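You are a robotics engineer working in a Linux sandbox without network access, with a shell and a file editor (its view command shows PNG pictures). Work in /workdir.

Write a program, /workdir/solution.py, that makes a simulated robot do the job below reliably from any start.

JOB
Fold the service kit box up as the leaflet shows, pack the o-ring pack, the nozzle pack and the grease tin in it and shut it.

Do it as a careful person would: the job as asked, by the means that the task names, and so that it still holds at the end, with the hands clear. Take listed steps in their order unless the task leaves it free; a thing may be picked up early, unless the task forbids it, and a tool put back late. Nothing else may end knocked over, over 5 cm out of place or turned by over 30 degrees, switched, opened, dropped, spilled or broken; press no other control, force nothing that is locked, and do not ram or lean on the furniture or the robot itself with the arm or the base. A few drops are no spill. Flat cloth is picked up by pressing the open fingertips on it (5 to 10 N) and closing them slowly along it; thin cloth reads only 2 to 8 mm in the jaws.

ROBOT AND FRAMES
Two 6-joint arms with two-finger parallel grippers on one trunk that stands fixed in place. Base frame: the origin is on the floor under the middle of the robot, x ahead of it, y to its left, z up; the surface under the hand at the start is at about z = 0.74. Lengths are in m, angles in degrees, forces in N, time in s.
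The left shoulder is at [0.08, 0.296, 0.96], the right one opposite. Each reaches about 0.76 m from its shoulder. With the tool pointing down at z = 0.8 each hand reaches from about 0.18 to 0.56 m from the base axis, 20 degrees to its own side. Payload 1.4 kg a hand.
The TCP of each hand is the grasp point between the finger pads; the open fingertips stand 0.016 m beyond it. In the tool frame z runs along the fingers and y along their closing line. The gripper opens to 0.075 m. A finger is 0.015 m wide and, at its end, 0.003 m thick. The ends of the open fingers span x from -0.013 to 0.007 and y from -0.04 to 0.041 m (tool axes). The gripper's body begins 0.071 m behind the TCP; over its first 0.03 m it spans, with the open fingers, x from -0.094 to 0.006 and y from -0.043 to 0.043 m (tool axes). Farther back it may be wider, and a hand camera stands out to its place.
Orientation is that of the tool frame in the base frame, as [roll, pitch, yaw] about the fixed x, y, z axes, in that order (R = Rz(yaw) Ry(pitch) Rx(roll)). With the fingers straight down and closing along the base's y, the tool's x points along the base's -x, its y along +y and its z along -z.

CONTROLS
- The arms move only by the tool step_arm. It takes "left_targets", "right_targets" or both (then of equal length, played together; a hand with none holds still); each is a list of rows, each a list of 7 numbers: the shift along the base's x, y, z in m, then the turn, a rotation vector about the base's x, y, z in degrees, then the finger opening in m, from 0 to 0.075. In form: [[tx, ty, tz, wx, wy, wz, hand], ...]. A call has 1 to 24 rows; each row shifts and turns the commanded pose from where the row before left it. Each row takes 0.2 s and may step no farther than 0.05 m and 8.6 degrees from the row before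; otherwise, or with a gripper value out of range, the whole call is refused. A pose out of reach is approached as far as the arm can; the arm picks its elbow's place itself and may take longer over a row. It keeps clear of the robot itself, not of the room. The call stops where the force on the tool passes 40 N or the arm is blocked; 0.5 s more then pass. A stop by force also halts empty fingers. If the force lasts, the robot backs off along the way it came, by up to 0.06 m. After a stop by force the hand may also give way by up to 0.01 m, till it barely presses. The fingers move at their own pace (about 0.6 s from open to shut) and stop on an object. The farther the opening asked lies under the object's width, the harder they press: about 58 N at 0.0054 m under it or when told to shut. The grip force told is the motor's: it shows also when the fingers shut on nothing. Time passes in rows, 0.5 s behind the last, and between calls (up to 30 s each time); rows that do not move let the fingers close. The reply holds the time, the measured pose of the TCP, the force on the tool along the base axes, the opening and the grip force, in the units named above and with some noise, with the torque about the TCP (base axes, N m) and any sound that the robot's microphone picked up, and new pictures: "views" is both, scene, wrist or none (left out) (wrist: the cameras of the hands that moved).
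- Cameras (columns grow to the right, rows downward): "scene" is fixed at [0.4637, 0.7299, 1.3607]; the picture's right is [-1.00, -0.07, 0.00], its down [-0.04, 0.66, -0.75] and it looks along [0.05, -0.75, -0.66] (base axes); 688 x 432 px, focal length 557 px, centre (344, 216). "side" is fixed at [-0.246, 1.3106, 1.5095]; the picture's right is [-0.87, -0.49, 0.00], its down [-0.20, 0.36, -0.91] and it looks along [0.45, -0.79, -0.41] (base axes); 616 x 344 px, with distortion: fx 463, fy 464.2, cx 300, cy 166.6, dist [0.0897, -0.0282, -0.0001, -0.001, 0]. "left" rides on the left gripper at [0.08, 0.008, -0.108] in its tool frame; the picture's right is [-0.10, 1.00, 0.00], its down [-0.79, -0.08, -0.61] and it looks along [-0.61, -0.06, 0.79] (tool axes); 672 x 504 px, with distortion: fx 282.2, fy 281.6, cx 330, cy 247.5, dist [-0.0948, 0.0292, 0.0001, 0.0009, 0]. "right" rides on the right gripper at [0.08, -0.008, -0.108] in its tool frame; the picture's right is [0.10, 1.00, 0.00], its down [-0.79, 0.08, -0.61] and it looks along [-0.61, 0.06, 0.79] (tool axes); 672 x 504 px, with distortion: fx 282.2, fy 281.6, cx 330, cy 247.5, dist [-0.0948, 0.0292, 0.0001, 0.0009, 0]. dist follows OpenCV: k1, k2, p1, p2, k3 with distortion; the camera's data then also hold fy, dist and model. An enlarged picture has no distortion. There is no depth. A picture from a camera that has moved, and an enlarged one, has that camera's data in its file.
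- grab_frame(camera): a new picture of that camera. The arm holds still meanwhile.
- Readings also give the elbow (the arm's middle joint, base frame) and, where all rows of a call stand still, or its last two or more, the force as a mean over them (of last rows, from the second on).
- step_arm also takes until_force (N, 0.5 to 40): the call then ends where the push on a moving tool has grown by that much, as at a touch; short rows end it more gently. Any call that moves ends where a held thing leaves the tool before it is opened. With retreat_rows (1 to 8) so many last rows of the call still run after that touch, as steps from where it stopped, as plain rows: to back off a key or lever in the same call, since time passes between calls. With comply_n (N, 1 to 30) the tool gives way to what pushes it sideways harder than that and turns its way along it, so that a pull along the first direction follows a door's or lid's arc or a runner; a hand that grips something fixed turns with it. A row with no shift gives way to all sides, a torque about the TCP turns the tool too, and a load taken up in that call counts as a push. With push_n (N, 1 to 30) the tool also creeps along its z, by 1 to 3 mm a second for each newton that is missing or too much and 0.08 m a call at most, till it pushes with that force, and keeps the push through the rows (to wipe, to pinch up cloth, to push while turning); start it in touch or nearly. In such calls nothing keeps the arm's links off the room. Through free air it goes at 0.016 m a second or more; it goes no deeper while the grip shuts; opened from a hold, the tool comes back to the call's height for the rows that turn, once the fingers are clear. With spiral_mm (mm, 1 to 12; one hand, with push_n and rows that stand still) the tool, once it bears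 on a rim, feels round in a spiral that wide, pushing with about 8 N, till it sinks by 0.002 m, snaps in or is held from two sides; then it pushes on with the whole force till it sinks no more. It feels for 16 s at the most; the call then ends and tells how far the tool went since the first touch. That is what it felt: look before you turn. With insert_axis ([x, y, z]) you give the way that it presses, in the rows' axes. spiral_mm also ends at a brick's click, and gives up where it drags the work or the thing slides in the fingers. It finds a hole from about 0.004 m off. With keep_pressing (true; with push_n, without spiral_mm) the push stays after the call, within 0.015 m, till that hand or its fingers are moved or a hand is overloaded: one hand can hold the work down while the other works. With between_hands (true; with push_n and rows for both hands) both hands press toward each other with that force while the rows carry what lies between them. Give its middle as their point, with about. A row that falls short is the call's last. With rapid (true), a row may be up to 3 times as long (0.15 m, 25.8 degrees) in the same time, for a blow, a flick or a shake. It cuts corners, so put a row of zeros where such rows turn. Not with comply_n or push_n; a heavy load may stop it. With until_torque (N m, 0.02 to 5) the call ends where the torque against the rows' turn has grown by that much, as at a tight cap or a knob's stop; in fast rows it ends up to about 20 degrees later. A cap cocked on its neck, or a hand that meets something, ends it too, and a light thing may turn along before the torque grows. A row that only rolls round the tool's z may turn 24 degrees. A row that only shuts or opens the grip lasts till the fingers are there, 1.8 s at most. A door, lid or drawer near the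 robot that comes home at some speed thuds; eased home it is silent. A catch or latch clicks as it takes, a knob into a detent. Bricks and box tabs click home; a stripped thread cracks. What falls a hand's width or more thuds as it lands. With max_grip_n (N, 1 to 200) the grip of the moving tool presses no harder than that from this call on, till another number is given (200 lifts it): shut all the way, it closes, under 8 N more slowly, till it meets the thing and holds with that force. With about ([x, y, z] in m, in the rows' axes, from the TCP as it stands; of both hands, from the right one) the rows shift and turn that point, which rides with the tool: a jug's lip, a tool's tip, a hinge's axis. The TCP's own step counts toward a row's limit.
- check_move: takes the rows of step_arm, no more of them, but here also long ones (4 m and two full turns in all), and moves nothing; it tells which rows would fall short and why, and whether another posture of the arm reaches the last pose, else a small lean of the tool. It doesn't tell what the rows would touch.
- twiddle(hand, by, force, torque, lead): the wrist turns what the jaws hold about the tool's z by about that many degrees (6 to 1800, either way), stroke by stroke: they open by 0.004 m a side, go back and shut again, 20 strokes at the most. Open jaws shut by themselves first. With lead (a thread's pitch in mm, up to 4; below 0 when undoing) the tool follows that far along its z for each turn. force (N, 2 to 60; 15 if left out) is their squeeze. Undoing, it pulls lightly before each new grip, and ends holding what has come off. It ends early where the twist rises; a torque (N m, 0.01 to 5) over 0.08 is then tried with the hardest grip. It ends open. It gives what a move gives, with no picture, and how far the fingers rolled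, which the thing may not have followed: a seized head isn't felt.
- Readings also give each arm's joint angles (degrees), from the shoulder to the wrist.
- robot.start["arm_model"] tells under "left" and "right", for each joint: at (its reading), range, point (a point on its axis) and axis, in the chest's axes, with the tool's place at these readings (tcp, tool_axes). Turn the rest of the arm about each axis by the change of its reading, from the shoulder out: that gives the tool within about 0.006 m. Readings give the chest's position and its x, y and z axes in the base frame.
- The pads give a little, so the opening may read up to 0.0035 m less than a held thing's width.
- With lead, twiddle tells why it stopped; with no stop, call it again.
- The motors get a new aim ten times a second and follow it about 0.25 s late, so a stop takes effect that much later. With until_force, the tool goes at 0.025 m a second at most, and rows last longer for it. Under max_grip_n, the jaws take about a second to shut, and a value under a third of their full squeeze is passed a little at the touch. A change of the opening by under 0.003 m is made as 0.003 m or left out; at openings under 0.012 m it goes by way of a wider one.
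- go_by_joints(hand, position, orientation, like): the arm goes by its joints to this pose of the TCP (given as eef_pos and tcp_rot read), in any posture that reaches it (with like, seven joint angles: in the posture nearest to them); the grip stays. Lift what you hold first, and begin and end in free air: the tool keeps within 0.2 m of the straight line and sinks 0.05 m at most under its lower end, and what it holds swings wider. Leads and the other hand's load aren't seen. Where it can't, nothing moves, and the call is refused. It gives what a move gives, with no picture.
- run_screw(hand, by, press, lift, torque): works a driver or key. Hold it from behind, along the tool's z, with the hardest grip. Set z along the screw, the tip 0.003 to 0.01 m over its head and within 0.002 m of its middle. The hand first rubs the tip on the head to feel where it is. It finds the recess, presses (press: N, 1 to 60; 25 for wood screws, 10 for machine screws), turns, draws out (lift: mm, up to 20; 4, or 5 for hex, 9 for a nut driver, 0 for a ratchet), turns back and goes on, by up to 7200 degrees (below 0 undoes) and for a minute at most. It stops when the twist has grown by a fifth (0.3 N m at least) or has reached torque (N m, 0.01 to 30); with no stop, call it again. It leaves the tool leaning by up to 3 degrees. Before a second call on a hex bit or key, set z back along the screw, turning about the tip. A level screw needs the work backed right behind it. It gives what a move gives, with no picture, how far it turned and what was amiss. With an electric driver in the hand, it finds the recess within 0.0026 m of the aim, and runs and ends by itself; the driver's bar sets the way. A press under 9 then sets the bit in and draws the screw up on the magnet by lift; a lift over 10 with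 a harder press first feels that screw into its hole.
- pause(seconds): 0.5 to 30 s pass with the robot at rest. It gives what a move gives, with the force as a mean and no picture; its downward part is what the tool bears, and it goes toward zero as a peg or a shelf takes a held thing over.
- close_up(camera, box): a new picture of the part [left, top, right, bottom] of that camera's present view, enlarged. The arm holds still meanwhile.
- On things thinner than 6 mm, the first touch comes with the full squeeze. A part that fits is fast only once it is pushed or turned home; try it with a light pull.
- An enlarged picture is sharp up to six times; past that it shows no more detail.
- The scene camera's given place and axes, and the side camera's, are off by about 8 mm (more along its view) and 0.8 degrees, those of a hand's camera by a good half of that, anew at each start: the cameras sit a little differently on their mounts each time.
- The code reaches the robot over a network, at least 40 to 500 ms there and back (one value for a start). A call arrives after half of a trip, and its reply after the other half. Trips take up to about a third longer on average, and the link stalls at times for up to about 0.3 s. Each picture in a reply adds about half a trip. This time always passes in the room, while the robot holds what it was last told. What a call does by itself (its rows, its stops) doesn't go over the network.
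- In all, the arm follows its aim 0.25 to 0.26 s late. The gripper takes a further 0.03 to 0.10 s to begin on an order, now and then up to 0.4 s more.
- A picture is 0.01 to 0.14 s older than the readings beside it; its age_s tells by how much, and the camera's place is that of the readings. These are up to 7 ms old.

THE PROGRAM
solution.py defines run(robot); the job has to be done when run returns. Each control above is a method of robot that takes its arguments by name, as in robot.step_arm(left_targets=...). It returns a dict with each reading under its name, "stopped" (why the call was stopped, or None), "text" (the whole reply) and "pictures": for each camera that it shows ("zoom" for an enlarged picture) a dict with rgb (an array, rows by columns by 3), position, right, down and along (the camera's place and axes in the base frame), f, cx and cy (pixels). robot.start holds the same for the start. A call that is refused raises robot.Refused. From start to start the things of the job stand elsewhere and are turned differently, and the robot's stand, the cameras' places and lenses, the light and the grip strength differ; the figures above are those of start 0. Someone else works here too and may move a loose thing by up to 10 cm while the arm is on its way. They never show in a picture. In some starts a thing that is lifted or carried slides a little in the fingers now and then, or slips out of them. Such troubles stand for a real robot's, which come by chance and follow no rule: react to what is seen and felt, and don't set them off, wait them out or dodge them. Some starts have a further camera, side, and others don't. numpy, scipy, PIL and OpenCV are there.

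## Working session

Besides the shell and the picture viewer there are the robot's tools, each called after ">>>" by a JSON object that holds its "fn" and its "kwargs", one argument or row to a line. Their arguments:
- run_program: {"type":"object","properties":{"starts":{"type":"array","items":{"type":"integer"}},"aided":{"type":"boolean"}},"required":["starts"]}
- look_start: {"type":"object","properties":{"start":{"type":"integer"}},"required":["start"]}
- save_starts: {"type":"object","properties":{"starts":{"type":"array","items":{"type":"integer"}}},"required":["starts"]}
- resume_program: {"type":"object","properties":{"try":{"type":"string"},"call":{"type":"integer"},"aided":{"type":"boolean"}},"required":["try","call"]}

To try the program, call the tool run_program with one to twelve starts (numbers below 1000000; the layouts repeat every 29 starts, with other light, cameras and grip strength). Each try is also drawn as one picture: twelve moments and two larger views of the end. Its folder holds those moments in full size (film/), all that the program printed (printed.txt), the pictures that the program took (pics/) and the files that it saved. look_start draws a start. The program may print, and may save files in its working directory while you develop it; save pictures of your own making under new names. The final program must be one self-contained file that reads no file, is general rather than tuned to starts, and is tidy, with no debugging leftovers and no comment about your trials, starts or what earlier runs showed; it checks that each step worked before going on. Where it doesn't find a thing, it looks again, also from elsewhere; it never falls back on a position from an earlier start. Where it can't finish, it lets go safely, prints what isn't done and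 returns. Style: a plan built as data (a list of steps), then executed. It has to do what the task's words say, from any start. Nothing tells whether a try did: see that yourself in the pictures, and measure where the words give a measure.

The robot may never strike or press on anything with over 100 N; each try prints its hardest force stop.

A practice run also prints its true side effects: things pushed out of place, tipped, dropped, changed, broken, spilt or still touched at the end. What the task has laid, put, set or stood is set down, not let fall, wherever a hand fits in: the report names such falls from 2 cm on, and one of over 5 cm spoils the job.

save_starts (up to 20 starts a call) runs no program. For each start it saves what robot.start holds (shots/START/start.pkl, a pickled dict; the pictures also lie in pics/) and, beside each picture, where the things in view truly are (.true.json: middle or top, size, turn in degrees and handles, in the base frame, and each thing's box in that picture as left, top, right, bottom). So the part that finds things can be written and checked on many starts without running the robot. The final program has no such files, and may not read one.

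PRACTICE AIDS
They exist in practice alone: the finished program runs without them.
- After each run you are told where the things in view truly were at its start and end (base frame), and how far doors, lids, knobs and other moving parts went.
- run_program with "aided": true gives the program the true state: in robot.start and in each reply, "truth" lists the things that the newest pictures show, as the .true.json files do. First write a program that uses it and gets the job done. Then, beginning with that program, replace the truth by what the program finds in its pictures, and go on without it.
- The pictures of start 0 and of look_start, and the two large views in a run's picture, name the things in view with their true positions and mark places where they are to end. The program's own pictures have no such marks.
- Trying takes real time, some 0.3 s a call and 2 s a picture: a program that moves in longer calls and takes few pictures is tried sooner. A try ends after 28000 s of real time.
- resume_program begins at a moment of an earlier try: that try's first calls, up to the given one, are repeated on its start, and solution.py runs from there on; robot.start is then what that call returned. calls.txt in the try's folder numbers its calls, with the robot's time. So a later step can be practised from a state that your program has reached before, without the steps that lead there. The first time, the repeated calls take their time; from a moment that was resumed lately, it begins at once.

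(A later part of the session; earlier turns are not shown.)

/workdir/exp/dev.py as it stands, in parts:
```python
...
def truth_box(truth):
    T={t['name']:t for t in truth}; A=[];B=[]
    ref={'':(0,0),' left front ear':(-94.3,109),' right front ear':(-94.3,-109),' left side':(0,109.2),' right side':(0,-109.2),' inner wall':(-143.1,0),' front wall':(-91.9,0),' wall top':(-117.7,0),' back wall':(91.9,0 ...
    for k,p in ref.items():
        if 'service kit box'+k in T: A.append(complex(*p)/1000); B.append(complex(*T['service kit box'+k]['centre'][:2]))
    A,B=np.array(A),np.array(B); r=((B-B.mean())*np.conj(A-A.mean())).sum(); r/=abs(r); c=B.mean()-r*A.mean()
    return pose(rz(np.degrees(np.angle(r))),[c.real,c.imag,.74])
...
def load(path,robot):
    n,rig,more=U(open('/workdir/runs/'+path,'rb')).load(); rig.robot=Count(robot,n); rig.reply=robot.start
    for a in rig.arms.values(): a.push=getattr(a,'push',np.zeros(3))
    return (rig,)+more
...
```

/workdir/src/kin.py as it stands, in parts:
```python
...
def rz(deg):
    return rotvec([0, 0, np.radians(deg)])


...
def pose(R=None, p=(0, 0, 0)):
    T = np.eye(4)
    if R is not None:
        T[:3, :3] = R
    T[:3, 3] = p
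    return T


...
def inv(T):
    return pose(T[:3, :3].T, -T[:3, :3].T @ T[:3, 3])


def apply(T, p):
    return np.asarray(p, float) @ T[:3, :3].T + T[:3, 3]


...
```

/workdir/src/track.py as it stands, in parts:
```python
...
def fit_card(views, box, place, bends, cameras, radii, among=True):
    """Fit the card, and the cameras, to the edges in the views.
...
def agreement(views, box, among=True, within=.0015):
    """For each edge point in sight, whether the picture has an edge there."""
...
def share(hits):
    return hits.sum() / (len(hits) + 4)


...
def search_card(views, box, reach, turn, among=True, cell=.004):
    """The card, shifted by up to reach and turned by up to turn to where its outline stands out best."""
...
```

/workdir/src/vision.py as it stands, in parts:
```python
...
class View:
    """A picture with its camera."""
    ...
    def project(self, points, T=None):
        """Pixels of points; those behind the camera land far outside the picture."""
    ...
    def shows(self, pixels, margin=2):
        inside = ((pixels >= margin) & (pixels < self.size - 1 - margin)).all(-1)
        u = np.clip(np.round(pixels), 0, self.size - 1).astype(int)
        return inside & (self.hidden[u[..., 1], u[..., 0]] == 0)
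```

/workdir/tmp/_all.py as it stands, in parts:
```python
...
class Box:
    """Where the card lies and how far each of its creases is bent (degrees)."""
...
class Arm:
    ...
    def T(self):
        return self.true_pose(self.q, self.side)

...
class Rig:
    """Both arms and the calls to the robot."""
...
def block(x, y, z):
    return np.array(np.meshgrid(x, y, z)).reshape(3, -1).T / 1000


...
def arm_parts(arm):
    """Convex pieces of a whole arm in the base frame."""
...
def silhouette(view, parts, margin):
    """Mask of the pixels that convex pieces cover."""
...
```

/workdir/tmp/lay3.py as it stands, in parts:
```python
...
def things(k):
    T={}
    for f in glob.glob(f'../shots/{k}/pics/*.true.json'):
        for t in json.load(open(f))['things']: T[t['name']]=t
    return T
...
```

```bash
cd /workdir; cat exp/dev.py; cat tmp/dry.py; cat tmp/lib.py; cat tmp/lay3.py; cat tmp/v1.py
```

```text
import pickle
np.set_printoptions(precision=1,suppress=True,linewidth=200)
TRUTH={'front wall':'front wall','wall top':'wall top','inner wall':'inner wall','back wall':'back wall','lid':'lid'}
def truth_angles(reply):
    out={}
    for t in reply.get('truth',[]):
        if 'now' in t and t['name'].startswith('service kit box '):
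            n=t['name'][16:].replace('lid wing','wing')
            out[n if n in HINGES else 'tuck' if ('flap' in n or 'tuck' in n) else n]=t['now']
    return out
def truth_box(truth):
    T={t['name']:t for t in truth}; A=[];B=[]
    ref={'':(0,0),' left front ear':(-94.3,109),' right front ear':(-94.3,-109),' left side':(0,109.2),' right side':(0,-109.2),' inner wall':(-143.1,0),' front wall':(-91.9,0),' wall top':(-117.7,0),' back wall':(91.9,0),' left back ear':(91.1,109),' right back ear':(91.1,-109),' lid':(178.3,0),' left lid wing':(181.1,98.8),' right lid wing':(181.1,-98.8)}
    for k,p in ref.items():
        if 'service kit box'+k in T: A.append(complex(*p)/1000); B.append(complex(*T['service kit box'+k]['centre'][:2]))
    A,B=np.array(A),np.array(B); r=((B-B.mean())*np.conj(A-A.mean())).sum(); r/=abs(r); c=B.mean()-r*A.mean()
    return pose(rz(np.degrees(np.angle(r))),[c.real,c.imag,.74])
def overlay(view,box,name=None):
    im=np.ascontiguousarray(view.rgb[...,::-1]); k,P,u,n=visible_edges(view,box); ok=agreement([view],box)
    im[view.hidden>0]=im[view.hidden>0]//2+np.uint8([60,0,0])
    for p,o in zip(u,ok): cv2.circle(im,(int(p[0]*16),int(p[1]*16)),16,(0,200,0) if o else (0,0,255),-1,cv2.LINE_AA,4)
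    if name: cv2.imwrite(name,im)
    return im

import os
def tool(z,y):
    z=unit(z); x=unit(np.cross(y,z)); return np.c_[x,np.cross(z,x),z]
def at_tip(R,p,local=TIP): return pose(R,np.asarray(p)-R@local)
class Count:
    def __init__(s,robot,n=0): s.robot=robot; s.n=n; s.start=robot.start; s.Refused=robot.Refused
    def __getattr__(s,k):
        f=getattr(s.robot,k)
        def g(**kw):
            s.n+=1; r=f(**kw)
            extra=[l[:170] for l in r['text'].split('\n') if not l.startswith(('time','left_','right_','chest','left joints','right joints')) and 'times; it has' not in l and l.strip() and l!='taken' and not l.startswith('stops so far')]
            if extra: print('  call',s.n,extra)
            return r
        return g
def save(name,rig,*more):
    import sys,types
    m=types.ModuleType(__name__); m.__dict__.update(globals()); sys.modules[__name__]=m
    r=rig.robot; rig.robot=None; rep=rig.reply; rig.reply=None
    pickle.dump((r.n,rig,more),open(f'ck_{name}.pkl','wb')); rig.robot=r; rig.reply=rep; print('checkpoint',name,'call',r.n)
class U(pickle.Unpickler):
    def find_class(s,m,n): return globals()[n] if n in globals() and not m.startswith(('numpy','scipy','builtins')) else super().find_class(m,n)
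def load(path,robot):
    n,rig,more=U(open('/workdir/runs/'+path,'rb')).load(); rig.robot=Count(robot,n); rig.reply=robot.start
    for a in rig.arms.values(): a.push=getattr(a,'push',np.zeros(3))
    return (rig,)+more
def zoom(rig,cam,p,half,view=None):
    v=view or rig.fixed[cam]; u=v.project(p); w=half*v.f[0]/np.linalg.norm(p-v.T[:3,3]); h=w*v.size[1]/v.size[0]
    u=np.clip(u,[w,h],v.size-[w,h])
    return rig.robot.close_up(camera=cam,box=[int(u[0]-w),int(u[1]-h),int(u[0]+w),int(u[1]+h)])
def status(rig,box,tag,r=None):
    out=tag
    for h in HANDS:
        a=rig.arms[h]; p=apply(inv(box.T),apply(a.T,TIP))*1000
        if p[2]<150: out+=f' {h[0]}{p} o{a.opening*1000:.1f} F{box.T[:3,:3].T@a.force}'
    if r is not None and 'truth' in r:
        ang={k:v for k,v in truth_angles(r).items() if abs(v)>.9}; b=[t for t in r['truth'] if t['name']=='service kit box']
        out+=f' {ang}'+(f" box{apply(inv(box.T),b[0]['centre'])*1000} yaw{b[0]['yaw']} tilt{b[0].get('tilt')}" if b else '')
    print(out)
def handzoom(rig,h,p,half=.04):
    v=View(rig.robot.start['pictures'][h]) if False else None
    a=rig.arms[h]; v=View(dict(rgb=np.zeros((504,672,3),np.uint8),f=282.2,cx=330,cy=247.5,position=[0,0,0],right=[1,0,0],down=[0,1,0],along=[0,0,1]),a.camera)
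    return zoom(rig,h,p,half,v)
def load_of(arm):
    qa=arm.chain.ik(arm.aim,arm.q)[0]; J=arm.chain.jacobian(arm.q)[1]
    tau=(qa-arm.q-arm.lead(arm.q,arm.side))*arm.STIFFNESS; w=1/(arm.FRICTION*arm.STIFFNESS)
    return np.linalg.lstsq(J[:3].T*w[:,None],tau*w,rcond=None)[0]
def st(rig,box,tag,h,F=TIP,cam=None):
    a=rig.arms[h]; r=rig.robot.grab_frame(camera=cam) if cam else None
    Tb=inv(box.T)@a.T; out=f'{tag} {apply(Tb,F)*1000} z{Tb[:3,2]*100} F{box.T[:3,:3].T@load_of(a)} o{a.opening*1000:.1f}'
    if r:
        out+=' '+' '.join(f'{k}={v}' for k,v in truth_angles(r).items() if abs(v)>.9)
        b=[t for t in r['truth'] if t['name']=='service kit box']
        if b: out+=f" box{apply(inv(box.T),b[0]['centre'])*1000} {b[0]['yaw']} t{b[0].get('tilt')}"
    print(out); return r
def tbox(rig,box,cam='scene',off=None):
    r=rig.robot.grab_frame(camera=cam); t={x['name']:x for x in r['truth']}
    b=t['service kit box']; ax=[t[k]['axis'] for k in t if k.endswith(('front wall',)) and 'axis' in t[k]]
    yaw=np.degrees(np.arctan2(-ax[0][0],ax[0][1])) if ax else b['yaw']+90
    yaw=(yaw-yaw_of(box.T)+90)%180-90+yaw_of(box.T)
    T=pose(rz(yaw),[b['centre'][0]-.0049,b['centre'][1],.74])
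    return Box(T,box.angles|truth_angles(r))

def torque_of(arm):
    qa=arm.chain.ik(arm.aim,arm.q)[0]; J=arm.chain.jacobian(arm.q)[1]
    tau=(qa-arm.q-arm.lead(arm.q,arm.side))*arm.STIFFNESS
    return np.linalg.solve(J.T,tau)
def angs(rig,cam='scene'): return {k:v for k,v in truth_angles(rig.robot.grab_frame(camera=cam)).items() if abs(v)>.9}

def W(R,p,op,finger=0,push=(0,0,0),depth=0):
    return Way(pose(R,np.asarray(p)-R@[0,finger*op/2,.016-depth]),op,push)
def pad(arm,finger): return np.array([0,finger*arm.opening/2,.016])
def rep(rig,box,tag,h,finger=0,cam='scene'):
    return st(rig,box,tag,h,pad(rig.arms[h],finger),cam)

def tlook(self,tag=None):
    b=tbox(self.rig,self.box); self.box=b
    if tag: print(tag,f'box{b.T[:2,3]*1000} {np.degrees(logrot(b.T[:3,:3])[2]):.1f}',short(b.angles))
def short(a): return ' '.join(''.join(w[0] for w in k.split()).upper()+f'={v:.0f}' for k,v in a.items() if abs(v)>2.5)
def say(self,tag,h=None,finger=0,cam='scene'):
    if globals().get('DRY'): return rep(None,None,tag)
    r=self.rig.robot.grab_frame(camera=cam); out=tag; box=self.box
    if h:
        a=self.rig.arms[h]; out+=f' {apply(inv(self.frame)@a.T,pad(a,finger))*1000} F{self.frame[:3,:3].T@load_of(a)} o{a.opening*1000:.1f}'
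    b=[t for t in r['truth'] if t['name']=='service kit box']
    print(out,short(truth_angles(r)),f"box{apply(inv(self.frame),np.array(b[0]['centre'])-[.0049,0,0])*1000-[0,0,1.5]} {b[0]['yaw']+90:.0f} t{b[0].get('tilt')}" if b else '')
Folder.look=tlook; Folder.say=say

def dev_shift(f,hand,c,yaw,to,width,z=.745,op=.07):
    rig=f.rig; turn=(yaw+90)%180-90
    a=W(leaning(0,0,turn),[c[0]-.0049,c[1],.745],.07); b=W(leaning(0,0,0),[*to,z],0.)
    f.approach(hand,a,within=.002); rig.grip(hand,0.,max_grip_n=20); print('grip',rig.arms[hand].opening)
    f.approach(hand,b,.16 if z>.746 else .075,within=.002); rig.grip(hand,op,max_grip_n=200); rig.go(hand,*f.rise(hand,.08))
"""Offline dry run: python dry.py exp/eNN.py  (kinematics and clearances only)"""
import sys
from lib import *
import _all as A
from scipy.spatial import ConvexHull
def hull(part):
    h=ConvexHull(part); e={tuple(sorted((a,b))) for s in h.simplices for a,b in ((s[0],s[1]),(s[1],s[2]),(s[0],s[2]))}
    pts=np.vstack([np.linspace(part[a],part[b],int(np.linalg.norm(part[a]-part[b])/.012)+2) for a,b in e])
    return h.equations,pts,part.mean(0),np.linalg.norm(part-part.mean(0),axis=1).max()
def gap(a,b):
    if np.linalg.norm(a[2]-b[2])>a[3]+b[3]+.03: return .03
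    return min((b[1]@a[0][:,:3].T+a[0][:,3]).max(1).min(),(a[1]@b[0][:,:3].T+b[0][:,3]).max(1).min())
NAMES=['rail','body','stalk','cam']+['f+']*4+['b+']+['f-']*4+['b-']+['upper','fore','wrist','w2']
LOG={}
def note(k,v,what):
    if k not in LOG or v<LOG[k][0]: LOG[k]=(v,what)
def check(rig):
    P={h:arm_parts(a) for h,a in rig.arms.items()}; H={h:[hull(p) for p in P[h]] for h in P}
    for i,a in enumerate(H['left']):
        for j,b in enumerate(H['right']): note('arms',gap(a,b),NAMES[i]+'/'+NAMES[j])
    for h in P:
        for n,p in zip(NAMES,P[h]):
            if n[0]!='f' or n=='fore': note('table',p[:,2].min()-TABLE,h+n)
            if n not in('upper','fore'):
                s=hull(p)[1]; d=np.hypot(np.maximum(s[:,0]-.145,0),np.maximum(s[:,2]-.83,0))
                note('board',d.min()-(.022 if n not in('cam','stalk') else .005),h+n)
        a=rig.arms[h]; room=np.degrees(np.minimum(a.q-a.chain.limits[:,0],a.chain.limits[:,1]-a.q)); note('joint '+h,room.min()/1000,room.argmin()+1)
class Robot:
    Refused=Exception
    def __init__(s,start=None): s.start=start
    def pause(s,**k): return dict(text='',stopped=None)
    def grab_frame(s,**k): return dict(text='',stopped=None,truth=[])
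def move(self,paths,speed=.1,**o):
    dense={h:self.arms[h].steps_along(w,speed) for h,w in paths.items()}
    plans={h:self.arms[h].rows_along(w) for h,w in dense.items()}
    n=max(map(len,dense.values()))
    for k in range(n):
        for h,d in dense.items():
            a=self.arms[h]; w=d[min(k,len(d)-1)]; a.side=np.zeros(6); a.q=a.joints_for(w.T,a.q); a.opening=a.grip=w.opening; a.push=w.push
        if k%3==0 or k==n-1: check(self)
    for h in paths: self.arms[h].aim=plans[h][1][0]
    A.CLOCK=getattr(A,'CLOCK',0)+n*.2+1.2
    return True
def grip(self,h,o,**k): self.arms[h].opening=self.arms[h].grip=o
def rep(rig,box,tag,*a,**k):
    print(tag,' '.join(f'{k}={v*1000:.0f}({w})' for k,(v,w) in LOG.items() if v<(.012 if k[0]=='j' else .025))); LOG.clear()
A.Rig.reset=lambda s,h,T:None; A.Rig.take=lambda s,r:r; A.Rig.move=move; A.Rig.grip=grip; A.rep=rep; A.save=lambda *a:None; A.zoom=lambda *a:None; A.handzoom=A.zoom; A.tbox=lambda rig,box,*a,**k:box; A.DRY=True
if hasattr(A,'Folder'): A.Folder.look=lambda self,*a,**k:None
if __name__=='__main__':
    exec(open('/workdir/'+sys.argv[1]).read(),A.__dict__); A.run(Robot()); rep(None,None,'end'); print('time',A.CLOCK)
import sys,os,glob,json
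_src=''.join(open('/workdir/'+f).read() for f in ['src/kin.py','src/card.py','src/vision.py','src/motion.py','src/body.py','src/track.py']+[f for f in ['src/find.py','src/work.py','src/task.py'] if os.path.exists('/workdir/'+f)]+['exp/dev.py'])
open('/workdir/tmp/_all.py','w').write(_src)
sys.path.insert(0,'/workdir/tmp')
from _all import *
from lib import *
tiles=[]
def things(k):
    T={}
    for f in glob.glob(f'../shots/{k}/pics/*.true.json'):
        for t in json.load(open(f))['things']: T[t['name']]=t
    return T
if __name__=='__main__':
  for k in range(20):
    s=pickle.load(open(f'../shots/{k}/start.pkl','rb')); v=View(s['pictures']['scene']); T=things(k)
    box=Box(truth_box(list(T.values()))); fit_card([v],box,np.zeros(6),{},[[.015]*3+[.02]*3],[.03,.02,.012,.006,.003,.002])
    xs=np.arange(.85,0.1,-.003); ys=np.arange(.48,-.52,-.003)
    P=np.stack(np.broadcast_arrays(xs[:,None],ys[None,:],.74),-1); u=v.project(P).astype(np.float32)
    im=cv2.remap(v.rgb[...,::-1].copy(),u[...,0],u[...,1],cv2.INTER_LINEAR)
    px=lambda x,y:(int((.48-y)/.003),int((.85-x)/.003))
    for x in (.3,.5,.7): cv2.line(im,px(x,.48),px(x,-.52),(0,255,255),1)
    for y in (-.3,0,.3): cv2.line(im,px(.85,y),px(.1,y),(0,255,255),1)
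    cv2.putText(im,str(k),(5,20),0,.7,(0,255,0),2); tiles.append(im)
    o=f'{k} box {box.T[:2,3]*1000} {yaw_of(box.T):.0f}'
    for n,sg in (('o-ring pack',1),('nozzle pack',-1),('grease tin',-1)):
        if n in T:
            c=np.array(T[n]['centre'][:2]); d=c-[.08,.296*sg]; az=np.degrees(np.arctan2(d[1],d[0]))
            o+=f" | {n[:3]} {c*1000} d{np.linalg.norm(d)*1000:.0f}"+(f" r{(T[n]['yaw']-az+90)%180-90:.0f}" if n[0]!='g' else '')
    for n in T:
        if not n.startswith(('service','o-r','nozz','grease','folded')) and T[n].get('centre',[0,-1])[1]>-.5: o+=f" {n[:6]}{np.array(T[n]['centre'][:2])*1000}"
    print(o.replace('. ',' ').replace('.]',']'))
  cv2.imwrite('a.png',np.vstack([np.hstack(tiles[i:i+5]) for i in range(0,20,5)]))
from lib import *
from lay3 import things
import time
BOARD=block((-150,145),(-450,450),(780,830))
for k in range(20):
    s=pickle.load(open(f'../shots/{k}/start.pkl','rb')); T=things(k); tb=Box(truth_box(list(T.values())))
    rig=Rig(type('R',(),dict(start=s))); parts=sum([arm_parts(a) for a in rig.arms.values()],[])+[BOARD]
    out=f'{k}'
    for name,p in s['pictures'].items():
        v=View(p); v.hidden=silhouette(v,parts,6); t=time.time()
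        b=search_card([v],Box(pose(None,(.39,0,.74))),.22,44); t=time.time()-t
        d=difference(tb.T,b.T)
        fit_card([v],b,np.zeros(6),{},[[.015]*3+[.05]*3],[.015,.01,.006,.003,.002]); h=agreement([v],b)
        out+=f' | {name} {d[0]*1000:.0f},{d[1]*1000:.0f},{np.degrees(d[5]):.0f} {share(h):.2f}/{len(h)}'
    print(out,f'{t:.1f}s')
```

```bash
cd /workdir; ls exp; for f in exp/e3[3-6].py; do echo "## $f"; cat $f; done; ls runs | tail -20; ls runs/010_start2; cat runs/010_start2/printed.txt | head -60
```

```text
dev.py
e1.py
e10.py
e11.py
e12.py
e13.py
e14.py
e15.py
e16.py
e17.py
e18.py
e19.py
e2.py
e20.py
e21.py
e22.py
e23.py
e24.py
e25.py
e26.py
e27.py
e28.py
e29.py
e3.py
e30.py
e31.py
e32.py
e33.py
e34.py
e35.py
e36.py
e4.py
e5.py
e6.py
e7.py
e8.py
e9.py
## exp/e33.py
def run(robot):
    rig,box=load('047_start2/ck_tray.pkl',robot); f=Folder(rig,box)
    f.pin('left',-15,-101,18); f.say('pin','left')
    f.lift_edge('right',114,166.4,7,38,.04,(-8,6)); f.say('lifted')
    f.pin('left',0,66,35,15,48); f.say('pin','left'); f.look('look')
    a=f.box.angles['lid']
    f.approach('right',f.behind_lid(a,out=20),within=.003); rig.go('right',f.behind_lid(a),speed=.04)
    for lo,hi in ((a,60),(60,100),(100,139)):
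        rig.go('right',*[f.behind_lid(t,0,1.6) for t in np.linspace(lo,hi,6)[1:]],speed=.08); f.say(f'lid{hi}','right',-1)
    for n,w in ((1,20),(2,30),(4,30)):
        rig.go('right',*[f.behind_lid(t,0,1.6) for t in (110,125,139)][2 if n==1 else 0:],speed=.08)
        for _ in range(n): f.wait(w)
        f.say(f'held {n*w}','right',-1)
        rig.go('right',*[f.behind_lid(t) for t in (125,110,95,80,70)],speed=.08); f.wait(3); f.say('rest')
    save('lid',rig,f.box)
## exp/e34.py
def run(robot):
    rig,box=load('050_start2/ck_raised.pkl',robot); f=Folder(rig,box)
    f.set_wing('left',18,76); f.say('far')
    f.carry('left',pose(rz(-90),(.40,.14,.74)),.003); f.look('look')
    f.take_wing('right',27); f.set_wing('right',27,68); f.say('near')
    f.carry('left',pose(rz(-90),(.38,.11,.74)),.003); f.look('look')
    save('wings',rig,f.box)
    f.bend_tuck(); f.say('tuck'); f.park('right'); rig.grip('left',.035); f.park('left'); f.look('look')
    save('tuck',rig,f.box)
## exp/e35.py
def run(robot):
    rig,box=load('032_start2/ck_turned.pkl',robot); f=Folder(rig,box)
    import os
    f.box.T=pose(rz(-90),(float(os.environ['X']),float(os.environ['Y']),.74))
    f.pin('right',0,0); f.say('pin','right')
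    f.lift_edge('left',69.1,94.7,9); f.say('lifted'); f.box.angles['front wall']=22
    f.pin('right',0,-25,35); f.roll_front(); f.say('rolled'); f.pin('right',0,-25,35); f.lock_front(); f.say('locked'); f.park('right')
    f.pin('left',0,0,35); f.say('pin','left')
    f.lift_edge('right',69.1,211.3,6,50,.04,(-8,10)); f.say('lifted'); f.box.angles['back wall']=24; f.look('look')
    f.set_wing('left',(62,80)); f.say('far'); f.look('look')
    f.set_wing('right',(54,58)); f.say('near'); f.look('look')
    f.bend_tuck(); f.say('tuck'); f.park('right'); f.park('left'); f.look('look')
## exp/e36.py
def run(robot):
    rig,box=load('051_start2/ck_tuck.pkl',robot); f=Folder(rig,box)
    f.approach('left',f.on_front(.035)); rig.grip('left',0.); f.carry('left',pose(rz(-90),(.36,.01,.74)),.003); rig.grip('left',.035); f.look('look')
    P=lambda x,y: apply(f.frame,(x/1000,y/1000,0))[:2]
    dev_shift(f,'left',(.501,.298),0,P(32,25),45,.748,.053); f.park('left')
    dev_shift(f,'right',(.443,-.30),0,P(27,-29),36,.748,.044); rig.go('right',*f.rise('right',.16))
    f.approach('right',W(leaning(),[.312,-.298,.9],.07),.16)
    dev_shift(f,'right',(.317,-.298),0,P(-46,-2),47,.748,.055); rig.go('right',*f.rise('right',.16)); f.park('right'); f.look('look'); zoom(rig,'scene',f.box.at(0,0,40),.13)
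    save('packed',rig,f.box)
    f.pin('left',0,66,50,15,48); f.say('pin','left')
    f.lower_lid(); f.look('look'); zoom(rig,'scene',f.box.at(0,0,40),.13); zoom(rig,'side',f.box.at(0,0,40),.13)
    save('lowered',rig,f.box)
    f.tuck_in(); f.park('left'); f.let_go('right'); f.park('right'); f.look('look'); f.wait(30); f.look('look');  zoom(rig,'scene',f.box.at(0,0,40),.13)
033_start2
034_start2
035_start2
036_start2
037_start2
038_start2
039_start2
040_start2
041_start2
042_start2
043_start2
044_start2
045_start2
046_start2
047_start2
048_start2
049_start2
050_start2
051_start2
052_start2
calls.txt
ck_cal.pkl
film
film.png
pics
printed.txt
solution.py
calib [1, 1] [0.2 0.4 0.5 0.3 0.3 0.3 0.2 1.1 0.8 0.1 0.3] [ 5.1 -0.3  0.   0.   0.  -0.4]
checkpoint cal call 33
above r[-0.3 -9.4 11.8] o0.0 F[-0.3 -0.6 -4.4]
z8 r[ 0.8 -9.8  7.6] o0.0 F[ 2.1 -0.3  2.3]
z5 r[-0.4 -9.7  4.5] o0.0 F[ 0.7 -0.7  2.7]
z3 r[ -0.2 -10.6   3.6] o0.0 F[-7.8 -3.9  1.3]
z1 r[ -0.2 -10.3   3.4] o0.0 F[-0.2  1.2  3.4]
z-1 r[ -0.6 -10.1   3. ] o0.0 F[-0.4 -2.3  7. ]
push4 r[ -1.  -10.7   2.3] o0.0 F[-0.4 -0.5  8.6]
push8 r[ -1.  -11.    1.7] o0.0 F[ 2.9  0.2 11.3]
push12 r[ -1.5 -11.4   1.1] o0.0 F[ 0.8 -0.7 16.4]
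push6 r[ -1.1 -10.9   1.9] o0.0 F[-0.2 -1.6 11.7]
above [  0.6 138.5  10.7] l[  0.6 125.4  19.8] o30.6 F[ 5.1 -0.6 -1.9] r[ -1.  -10.9   1.9] o0.0 F[-1.9 -2.3 11. ]
down [ -3.8 140.6   0.9] l[ -3.7 127.3   9.9] o30.1 F[-1.3 -0.5  8.2] r[ -1.  -10.9   1.9] o0.0 F[ 0.1 -1.4 10.8] {} box[ 4.9 -0.   1. ] yaw-94.0 tilt0
in [ -0.9 130.8   1.4] l[ -1.  117.7  10.6] o30.6 F[-7.7  6.2  5.2] r[ -1.  -11.    1.9] o0.0 F[-0.5 -1.6 11.7] {} box[ 4.9 -0.   1. ] yaw-94.0 tilt0
ang10 [ -2.8 119.2  10.6] l[ -2.9 106.4  20.1] o30.6 F[ 5.1  0.8 -3.4] r[ -1.1 -11.    1.9] o0.0 F[-0.9 -1.3 10.8] {} box[ 4.9 -0.   1. ] yaw-94.0 tilt0
ang25 [  4.5 112.1  23.8] l[ 4.1 99.5 33.7] o30.6 F[ 0.1 -0.2 -5.2] r[ -1.1 -11.    1.9] o0.0 F[-0.5 -1.3 12. ] {} box[ 4.9 -0.   1. ] yaw-94.0 tilt0
ang45 [  7.5 102.8  38.5] l[ 7.  90.3 48.5] o30.6 F[ 1.3 -0.  -4.2] r[ -1.1 -11.    1.9] o0.0 F[-0.4 -1.6 11.8] {} box[ 4.9 -0.   1. ] yaw-94.0 tilt0
away [  0.7 160.6  40.6] l[  0.6 147.5  49.7] o30.6 F[-0.5 -1.1 -4.2] r[ -1.1 -10.9   1.9] o0.0 F[-0.3 -2.2 10.9] {} box[ 4.9 -0.   1. ] yaw-94.0 tilt0
```

```bash
cd /workdir/tmp; python3 lay3.py; cat ../shots/2/pics/000_scene.true.json | head -c 3500
```

```text
0 box [447.5 113.1] 4 | o-r [536 325] d457 r79 | noz [ 589 -139] d533 r-30 | gre [ 381 -104] d357 adjust[ 505 -470]
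1 box [411  -67.3] 7 | o-r [479 162] d421 r-14 | noz [ 646 -277] d566 r43 | gre [ 345 -276] d266
2 box [372.2  -0.9] -4 | o-r [488 232] d413 r26 | noz [ 469 -180] d406 r8 | gre [ 334 -260] d257
3 box [327.4 -46.1] -19 | o-r [439 233] d364 r10 | noz [ 336 -227] d265 r-14 | gre [ 620 -260] d541
4 box [285.5 -25.2] 11 | o-r [301 166] d256 r-53 | noz [ 486 -181] d422 r50 | gre [ 370 -257] d293
5 box [376.1  37.1] 4 | o-r [291 257] d215 r45 | noz [ 448 -231] d374 r-27 | gre [ 350 -176] d295
6 box [465.5 -55.9] 13 | o-r [579 168] d515 r65 | noz [ 683 -324] d604 r-69 | gre [ 598 -257] d519
7 box [386.5  94.9] 16 | o-r [287 270] d209 r63 | noz [ 427 -148] d377 r-13 | gre [ 398 -226] d326
8 box [419.6 -95 ] -17 | o-r [358 140] d319 r40 | noz [ 446 -308] d366 r29 | gre [ 324 -269] d245
9 box [454   73.9] 29 | o-r [390 275] d311 r-55 | noz [ 442 -241] d366 r71 | gre [608 -87] d568
10 box [311.3  45.9] 5 | o-r [320 302] d240 r-80 | noz [584 -92] d544 r33 | gre [ 448 -156] d394 adjust[ 405 -470]
11 box [384.1  15.1] 12 | o-r [487 205] d417 r-52 | noz [ 460 -183] d396 r4 | gre [ 614 -177] d547
12 box [ 438.5 -152 ] -15 | o-r [258  51] d303 r21 | noz [ 326 -313] d247 r5 | gre [ 540 -359] d464
13 box [377.7 -94.5] 23 | o-r [300  73] d313 r48 | noz [ 654 -296] d574 r64 | gre [ 498 -255] d420
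14 box [442.7 -69.1] -18 | o-r [455 178] d393 r26 | noz [ 570 -302] d490 r65 | gre [ 326 -244] d251
15 box [449.6 -92 ] -18 | o-r [484 179] d421 r-81 | noz [ 546 -371] d472 r51 | gre [ 373 -279] d293
16 box [455.9 -35.4] 24 | o-r [359 193] d297 r29 | noz [ 393 -253] d316 r27 | gre [ 518 -240] d442
17 box [288.6   3.8] 14 | o-r [425 300] d345 r-11 | noz [ 481 -155] d425 r18 | gre [ 331 -240] d257
18 box [360.8  69.7] 13 | o-r [482 291] d402 r-38 | noz [ 555 -155] d495 r-47 | gre [ 392 -169] d337
19 box [372.6  97.4] 22 | o-r [270 281] d191 r57 | noz [ 214 -137] d208 r26 | gre [ 437 -190] d372
{"time_s": 0.0, "things": [{"name": "service kit box", "centre": [0.372, -0.001, 0.741], "size": [0.173, 0.138, 0.003], "yaw": -94.0, "tilt": 0, "foot_top_z": [0.74, 0.743], "box": [323, 221, 422, 303]}, {"name": "o-ring pack", "centre": [0.488, 0.232, 0.749], "size": [0.075, 0.045, 0.018], "yaw": -163.0, "tilt": 0, "foot_top_z": [0.74, 0.758], "box": [247, 349, 313, 397]}, {"name": "service kit box inside", "top": [0.374, -0.001, 0.743], "size": [0.146, 0.101], "yaw": -94.0}, {"name": "nozzle pack", "centre": [0.469, -0.18, 0.749], "size": [0.085, 0.036, 0.019], "yaw": 25.0, "tilt": 0, "foot_top_z": [0.74, 0.759], "box": [299, 174, 350, 202]}, {"name": "grease tin", "centre": [0.334, -0.26, 0.749], "size": [0.047, 0.047, 0.018], "yaw": -130.0, "tilt": 0, "foot_top_z": [0.74, 0.758]}, {"name": "service kit box right front ear", "centre": [0.27, -0.103, 0.741], "handles": [[0.248, -0.097, 0.741]], "moves": "turns", "axis": [0.07, 1.0, 0.0], "pivot": [0.299, -0.106, 0.741], "now": -0.0, "shut_open": [90.0, 0.0], "box": [420, 213, 456, 231]}, {"name": "service kit box left front ear", "centre": [0.286, 0.115, 0.741], "handles": [[0.264, 0.107, 0.741]], "moves": "turns", "axis": [0.07, 1.0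, 0.0], "pivot": [0.315, 0.113, 0.741], "now": -0.0, "shut_open": [90.0, 0.0], "box": [415, 303, 458, 328]}, {"name": "service kit box right side", "centre": [0.364, -0.11, 0.741], "moves": "turns", "axis": [-1.0, 0.07, 0.0], "pivot": [0.366, -0.087, 0.741], "now": 0.0, "shut_open": [90.0, 0.0], "box": [342, 206, 422, 228]}, {"name": "service kit box left side", "centre": [0.38, 0.108, 0.741], "moves": "turns", "axis": [1.0, -0.07, 0.0], "pivot": [0.379, 0.085, 0.741], "now": 0.0, "shut_open": [90.0, 0.0], "box": [320, 293, 416, 326]}, {"name": "service kit box front wall", "centre": [0.281, 0.006, 0.741], "moves": "turns", "axis": [0.07, 1.0, 0.0], "pivot": [0.303, 0.004, 0.741], "now": -0.0, "shut_open": [90.0, 0.0], "box": [418, 228, 451, 307]}, {"name": "service kit box wall top", "centre": [0.255, 0.008, 0.741], "moves": "turns", "axis": [0.07, 1.0, 0.0], "pivot": [0.259, 0.007, 0.741], "now": -0.0, "shut_open": [90.0, 0.0], "box": [449, 232, 455, 305]}, {"name": "service kit box inner wall", "centre": [0.23, 0.01, 0.741], "handles": [[0.216, 0.011, 0.741]], "moves": "turns", "axis": [0.07, 1.0, 0.0], "pivot": [0.252, 0.008, 0.741], "now": 0.0, "shut_open": [90.0, 0.0], "box": [454, 232, 487, 307]}, {"name": "service kit box left back ear", "centre": [0.471, 0.101, 0.741], "handles": [[0.49, 0.09, 0.741]], "moves": "turns", "axis": [-0.07, -1.0, 0.0], "pivot": [0.446, 0.103, 0.741], "now": 0.0, "shut_open": [90.0, 0.0], "box": [285, 291, 325, 315]}, {"name": "service kit box right back ear", "centre": [0.455, -0.116, 0.741], "handles": [[0.475, -0.114, 0.741]], "moves": "turns", "axis": [-0.07, -1.0, 0.0], "pivot": [0.43, -0.115, 0.741], "now": 0.0, "shut_open": [90.0, 0.0], "box": [312, 205, 345, 221]}, {"name": "service kit box back wall", "centre": [0.464, -0.008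, 0.741], "moves": "turns", "axis": [-0.07, -1.0, 0.0], "pivot": [0.441, -0.006, 0.741], "now": -0.0, "shut_open": [90.0, 0.0], "box": [292, 219, 340, 294]}, {"name": "service kit box left lid wing", "centre": [0.56, 0.084, 0.741], "handles": [[0.571, 0.095, 0.741]], "moves": "turns", "axis": [1.0, -0.07, 0.0], "pivot": [0.556, 0.067, 0.741], "now": 0.0, "shut_open": [90.0, 0.0], "box": [214, 280, 289, 303]}]}
```

View /workdir/tmp/a.png

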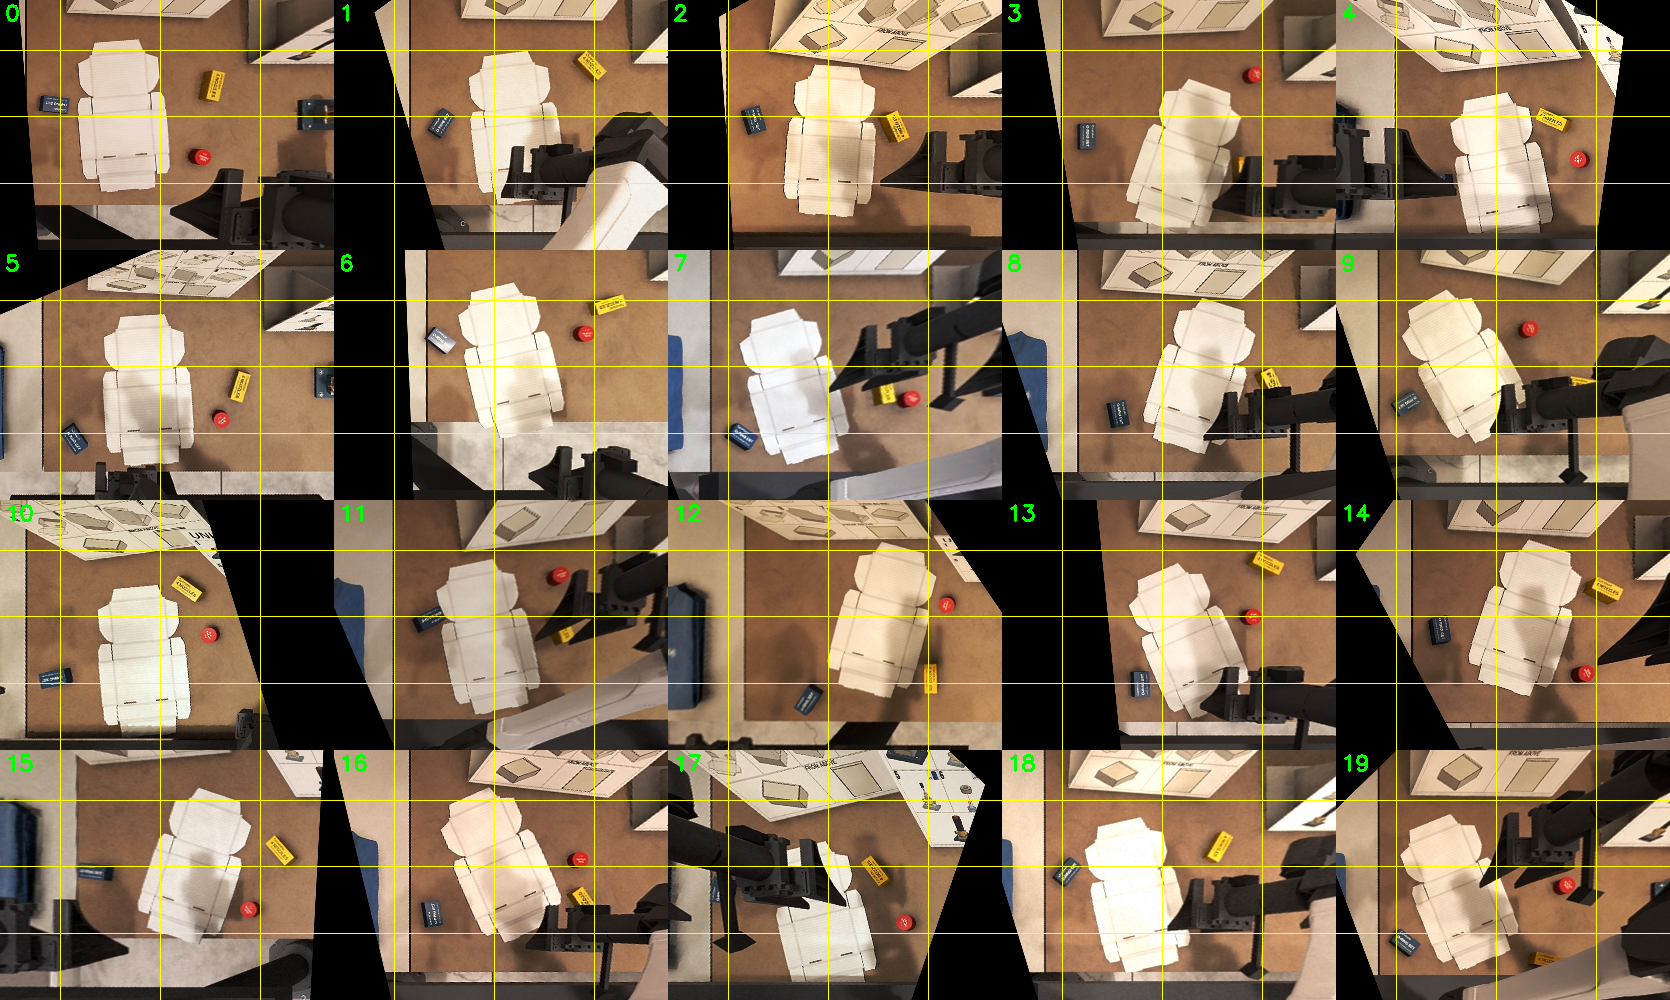

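```bash
cd /workdir; for f in exp/e2[4-9].py exp/e3[0-2].py; do echo "## $f"; cat $f | head -50; done | cut -c1-260 | head -170
```

```text
## exp/e24.py
def run(robot):
    rig,box=load('033_start2/ck_rolled.pkl',robot); f=Folder(rig,box)
    f.pin('right',0,-10,30)
    f.raise_front(); f.say('raised','left',1)
    w=f.over_front(62); rig.go('left',w,speed=.03); f.say('over','left',1)
    for a,b in ((62,90),(90,120),(120,150),(150,180)):
        rig.go('left',*[f.over_front(t) for t in np.linspace(a,b,6)[1:]],speed=.03); f.say(f't{b}','left',1)
        if b>140: handzoom(rig,'left',f.box.at(-60,-50,20),.06)
    rig.grip('left',0.); f.say('pinched','left',1); handzoom(rig,'left',f.box.at(-60,-50,20),.06)
    save('pinched',rig,f.box)
## exp/e25.py
def run(robot):
    rig,box=load('035_start2/ck_pinched.pkl',robot); f=Folder(rig,box)
    def at(z,op,push): return f.way(leaning(),(0,71,z),op,1,(0,0,-push))
    rig.go('left',at(33,.024,5),at(19,.024,5),speed=.02); f.say('down','left',1)
    for op in (.019,.015,.011,0):
        rig.go('left',at(19,op,3),speed=.02); f.wait(.5); f.say(f'op{op}','left',1)
    handzoom(rig,'left',f.box.at(-60,-50,20),.06)
    save('pinched',rig,f.box)
    f.wait(3); rig.go('left',at(19,.05,0)); f.say('open','left',1); handzoom(rig,'left',f.box.at(-60,-50,20),.06)
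## exp/e26.py
def run(robot):
    rig,box=load('032_start2/ck_lifted.pkl',robot); f=Folder(rig,box)
    r=f.take_flap('left','inner wall',42.9,'front wall')
    f.pin('right',0,-10,30,20); f.say('pin','right')
    def on(t,front,p,op=0.): 
        iw=min(t/2,11); return f.on_flap('left','inner wall',{'front wall':front,'wall top':t-iw,'inner wall':iw},r,0,op,push=p*np.array([0,-sind(front),cosd(front)]))
    last=(0,38,0)
    for nxt in ((16,42,3),(30,46,3),(50,48,3),(60,30,0),(85,22,0),(105,20,0)):
        if nxt[0]==85: f.park('right')
        rig.go('left',*[on(*v) for v in np.linspace(last,nxt,5)[1:]],speed=.06); f.say(f't{nxt}','left'); last=nxt
    f.wait(5)
    rig.go('left',*[on(*v) for v in np.linspace(last,(50,25,0),6)[1:]],speed=.06)
    rig.grip('left',.02); f.say('let','left')
    f.park('left'); f.look('look')
    save('rolled',rig,f.box)
## exp/e27.py
def run(robot):
    rig,box=load('032_start2/ck_turned.pkl',robot); f=Folder(rig,box); self=f
    hand,hinge,span,behind,x,s,press='left',114,49.8,15,-15,1,22
    def astride(angle, press=0, gap=0, up=0, shut=False):
            reach, height = behind + span * cosd(angle) + gap, span * sind(angle) - 3
            R = leaning(s * np.degrees(np.arctan2(height, reach)), 4 + .2 * angle)
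            way = self.way(R, (x, s * (hinge - behind), 3 + up), np.hypot(reach, height) / 1000, -s, -press * UP)
            way.opening *= not shut
            return way
    def show(tag):
        f.say(tag,hand,-1); print('   B',f.tip(hand,1),rig.reply['left_grip_force']); handzoom(rig,hand,apply(rig.arms[hand].T,[0,rig.arms[hand].opening/2,.016]),.025)
    self.approach(hand, astride(0, 0, 5, 7))
    self.rig.go(hand, astride(0, 0, 5), astride(0, 5, 5), speed=.02); show('down')
    rig.grip(hand,0.,max_grip_n=6); show('in')
    self.rig.go(hand, astride(0, press, shut=True), speed=.02); show('press')
    rig.grip(hand,0.,max_grip_n=13); show('squeeze')
    for a in (4,8,14,22,32,42,52):
        self.rig.go(hand, astride(a, press, shut=True), speed=.03); show(f'a{a}')
        if rig.arms[hand].opening<.04: break
## exp/e28.py
def run(robot):
    rig,box=load('032_start2/ck_lifted.pkl',robot); f=Folder(rig,box)
    f.pin('right',0,-25,35); f.say('pin','right')
    r=f.take_flap('left','inner wall',42.9,'front wall'); f.say(f'taken {r}','left')
    rig.go('left',*[f.on_flap('left','inner wall',{'front wall':a},r,0,0.,1) for a in np.linspace(38,85,7)[1:]],speed=.06); f.say('up','left')
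    f.box.angles['front wall']=85
    rig.grip('left',.014)
    rig.reach('left',f.on_flap('left','wall top',{},2.5,0,.014),speed=.04); f.say('deep','left')
    rig.grip('left',0.); f.say('shut','left'); handzoom(rig,'left',f.box.at(-69,-0,45),.04)
    def on(t,press=0,op=0.): return f.on_flap('left','wall top',{'front wall':max(85-t,3),'wall top':t},2.5,0,op,press)
    for a,b in ((0,40),(40,82),(82,105),(105,125)):
        rig.go('left',*[on(t,np.interp(t,(0,20),(0,5))) for t in np.linspace(a,b,6)[1:]],speed=.05); f.say(f't{b}','left')
        if b==82: f.park('right')
        if b in(82,125): handzoom(rig,'left',f.box.at(-114,0,5),.04)
    f.wait(15)
    rig.go('left',*[on(t,2) for t in np.linspace(125,70,7)[1:]],speed=.06); rig.grip('left',.03); f.say('let','left')
    rig.go('left',*f.rise('left',.09)); f.look('look')
    save('rolled',rig,f.box)
## exp/e29.py
def run(robot):
    rig,box=load('041_start2/ck_rolled.pkl',robot); f=Folder(rig,box)
    f.pin('right',0,-25,35)
    f.raise_front(); f.say('raised','left',1)
    rig.go('left',f.over_front(48),speed=.03); f.say('over','left',1)
    _go=rig.go
    def go(h,w,**k):
        r=_go(h,w,**k); f.say(f'  push{w.push} want{apply(inv(f.frame)@w.T,TIP+[0,w.opening/2,0])*1000} o{w.opening*1000:.0f}','left',1); return r
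    rig.go=go
    rig.follow('left',[f.over_front(t) for t in (55,70,85,95,105,115,130,145,160,172)],.03)
    del rig.go
    rig.grip('left',0.); f.say('pinched','left',1); handzoom(rig,'left',f.box.at(-60,-50,20),.06)
    save('pinched',rig,f.box)
## exp/e30.py
def run(robot):
    rig,box=load('042_start2/ck_pinched.pkl',robot); f=Folder(rig,box)
    a=rig.arms['left']
    rig.go('left',Way(a.T,.042)); rig.grip('left',OPEN); f.say('open','left',1)
    rig.go('left',Way(a.T,OPEN).moved(np.array([0,.03,.005])),speed=.04); f.say('away','left',1)
    f.park('left'); f.wait(5); f.look('look')
    save('free',rig,f.box)
## exp/e31.py
def run(robot):
    rig,box=load('036_start2/ck_pinched.pkl',robot); f=Folder(rig,box)
    f.say('start','left',1); print(f.tip('right'))
    def at(z,op,push,roll=0): return f.way(leaning(roll),(0,71,z),op,1,(0,0,-push))
    for N,push in ((10,14),(14,22),(20,30)):
        rig.grip('left',.016); 
        rig.go('left',at(22,.016,0),speed=.02); f.say('loose','left',1)
        rig.grip('left',0.,max_grip_n=N); f.say(f'grip{N}','left',1)
        rig.go('left',at(17,0.,push),speed=.02); f.say(f'push{push}','left',1)
        print(rig.reply['left_grip_force'])
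    handzoom(rig,'left',f.box.at(-60,-50,20),.06)
## exp/e32.py
def run(robot):
    rig,box=load('045_start2/ck_pinched.pkl',robot); f=Folder(rig,box)
    print(robot.start['left_grip_force'])
    def at(z,op,push=0,roll=0): return f.way(leaning(roll),(0,71,z),op,1,(0,0,-push))
    for z in (9,6,6,6):
        op=rig.arms['left'].opening+.008
        rig.grip('left',op); 
        rig.go('left',at(z,op,1),speed=.02); f.say('loose','left',1)
        rig.grip('left',0.); f.say(f'grip {rig.reply["left_grip_force"]}','left',1)
    handzoom(rig,'left',f.box.at(-60,-50,10),.04)
    rig.grip('left',.04); f.say('open','left',1)
    save('locked',rig,f.box)
```

```bash
cd /workdir/tmp; cat > c1.py <<'E'
from lib import *
from lay3 import things
BOARD=block((-150,145),(-450,450),(780,830))
np.set_printoptions(precision=2)
rows={n:[] for n in ('o-ring pack','nozzle pack','grease tin','card','table')}
tiles=[]
for k in range(20):
    s=pickle.load(open(f'../shots/{k}/start.pkl','rb')); T=things(k); tb=Box(truth_box(list(T.values())))
    rig=Rig(type('R',(),dict(start=s))); parts=sum([arm_parts(a) for a in rig.arms.values()],[])+[BOARD]
    for name,p in s['pictures'].items():
        v=View(p); v.hidden=silhouette(v,parts,6)
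        b=search_card([v],Box(pose(None,(.39,0,.74))),.22,44)
        fit_card([v],b,np.zeros(6),{},[[.015]*3+[.05]*3],[.015,.01,.006,.003,.002])
        if share(agreement([v],b))<.8: continue
        v.T=tb.T@inv(b.T)@v.T
        P=block(np.arange(340,640,10),np.arange(-400,250,10),740); q=apply(inv(tb.T),P); P=P[(abs(q[:,1])>.14)]
        u=v.project(P); u=u[v.shows(u)].round().astype(int); tab=np.median(v.rgb[u[:,1],u[:,0]],0)
        rows['table'].append(np.r_[tab,0,0,0])
        for n in list(rows)[:4]:
            if n=='card': P=apply(tb.T,block(np.arange(-50,200,10),np.arange(-70,70,10),3))
            elif n in T:
                t=T[n]; P=apply(pose(rz(t['yaw']),t['centre']),block(np.linspace(-.35,.35,9)*t['size'][0]*1000,np.linspace(-.35,.35,9)*t['size'][1]*1000,9))
            else: continue
            u=v.project(P)
            if v.shows(u).mean()<.9: continue
            u=u[v.shows(u)].round().astype(int); c=np.median(v.rgb[u[:,1],u[:,0]],0); L=np.log((c+8)/(tab+8))
            rows[n].append(np.r_[c,L[0]-L[1],L[1]-L[2],L[0]])
for n,r in rows.items():
    r=np.array(r); print(n,len(r)); print(np.percentile(r,[0,5,25,50,75,95,100],axis=0))
E
python3 c1.py
```

```text
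o-ring pack 63
[[ 36.    46.    55.    -0.61  -0.57  -1.17]
 [ 42.    49.3   58.3   -0.55  -0.55  -1.1 ]
 [ 58.5   67.5   75.5   -0.47  -0.47  -0.88]
 [ 67.    76.    84.    -0.43  -0.43  -0.69]
 [ 80.5   89.5  100.5   -0.39  -0.39  -0.56]
 [168.4  159.3  154.55  -0.3   -0.32   0.08]
 [225.   225.   231.    -0.24  -0.27   0.27]]
nozzle pack 54
[[119.    78.    21.    -0.25   0.17  -0.25]
 [178.85 125.95  23.    -0.17   0.54   0.18]
 [206.   156.25  33.25  -0.13   0.8    0.34]
 [225.   177.    45.5   -0.1    0.93   0.39]
 [241.   192.25  54.    -0.06   1.05   0.45]
 [253.35 215.8   70.85   0.02   1.25   0.55]
 [254.   230.   102.     0.05   1.35   0.65]]
grease tin 62
[[164.    38.    30.     0.43  -0.22   0.18]
 [180.3   41.    31.02   0.49  -0.2    0.22]
 [198.5   49.    37.25   0.81  -0.17   0.28]
 [208.    55.    43.     0.93  -0.13   0.31]
 [219.    62.75  53.     1.    -0.11   0.37]
 [244.9   77.9   64.85   1.1   -0.08   0.47]
 [253.   103.    82.     1.12  -0.05   0.51]]
card 47
[[204.   187.   167.    -0.34  -0.32   0.31]
 [208.   191.9  169.95  -0.31  -0.3    0.33]
 [227.   210.5  185.25  -0.28  -0.26   0.4 ]
 [235.   221.   198.    -0.27  -0.24   0.46]
 [250.   234.5  218.    -0.25  -0.22   0.5 ]
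 [254.7  252.1  242.9   -0.24  -0.17   0.57]
 [255.   255.   253.    -0.18  -0.17   0.64]]
table 78
[[108.5   75.    50.     0.     0.     0.  ]
 [120.7   83.7   57.85   0.     0.     0.  ]
 [137.25  97.25  66.25   0.     0.     0.  ]
 [149.   104.    73.     0.     0.     0.  ]
 [162.25 114.    79.75   0.     0.     0.  ]
 [177.6  130.6   93.15   0.     0.     0.  ]
 [209.   143.    99.     0.     0.     0.  ]]
```

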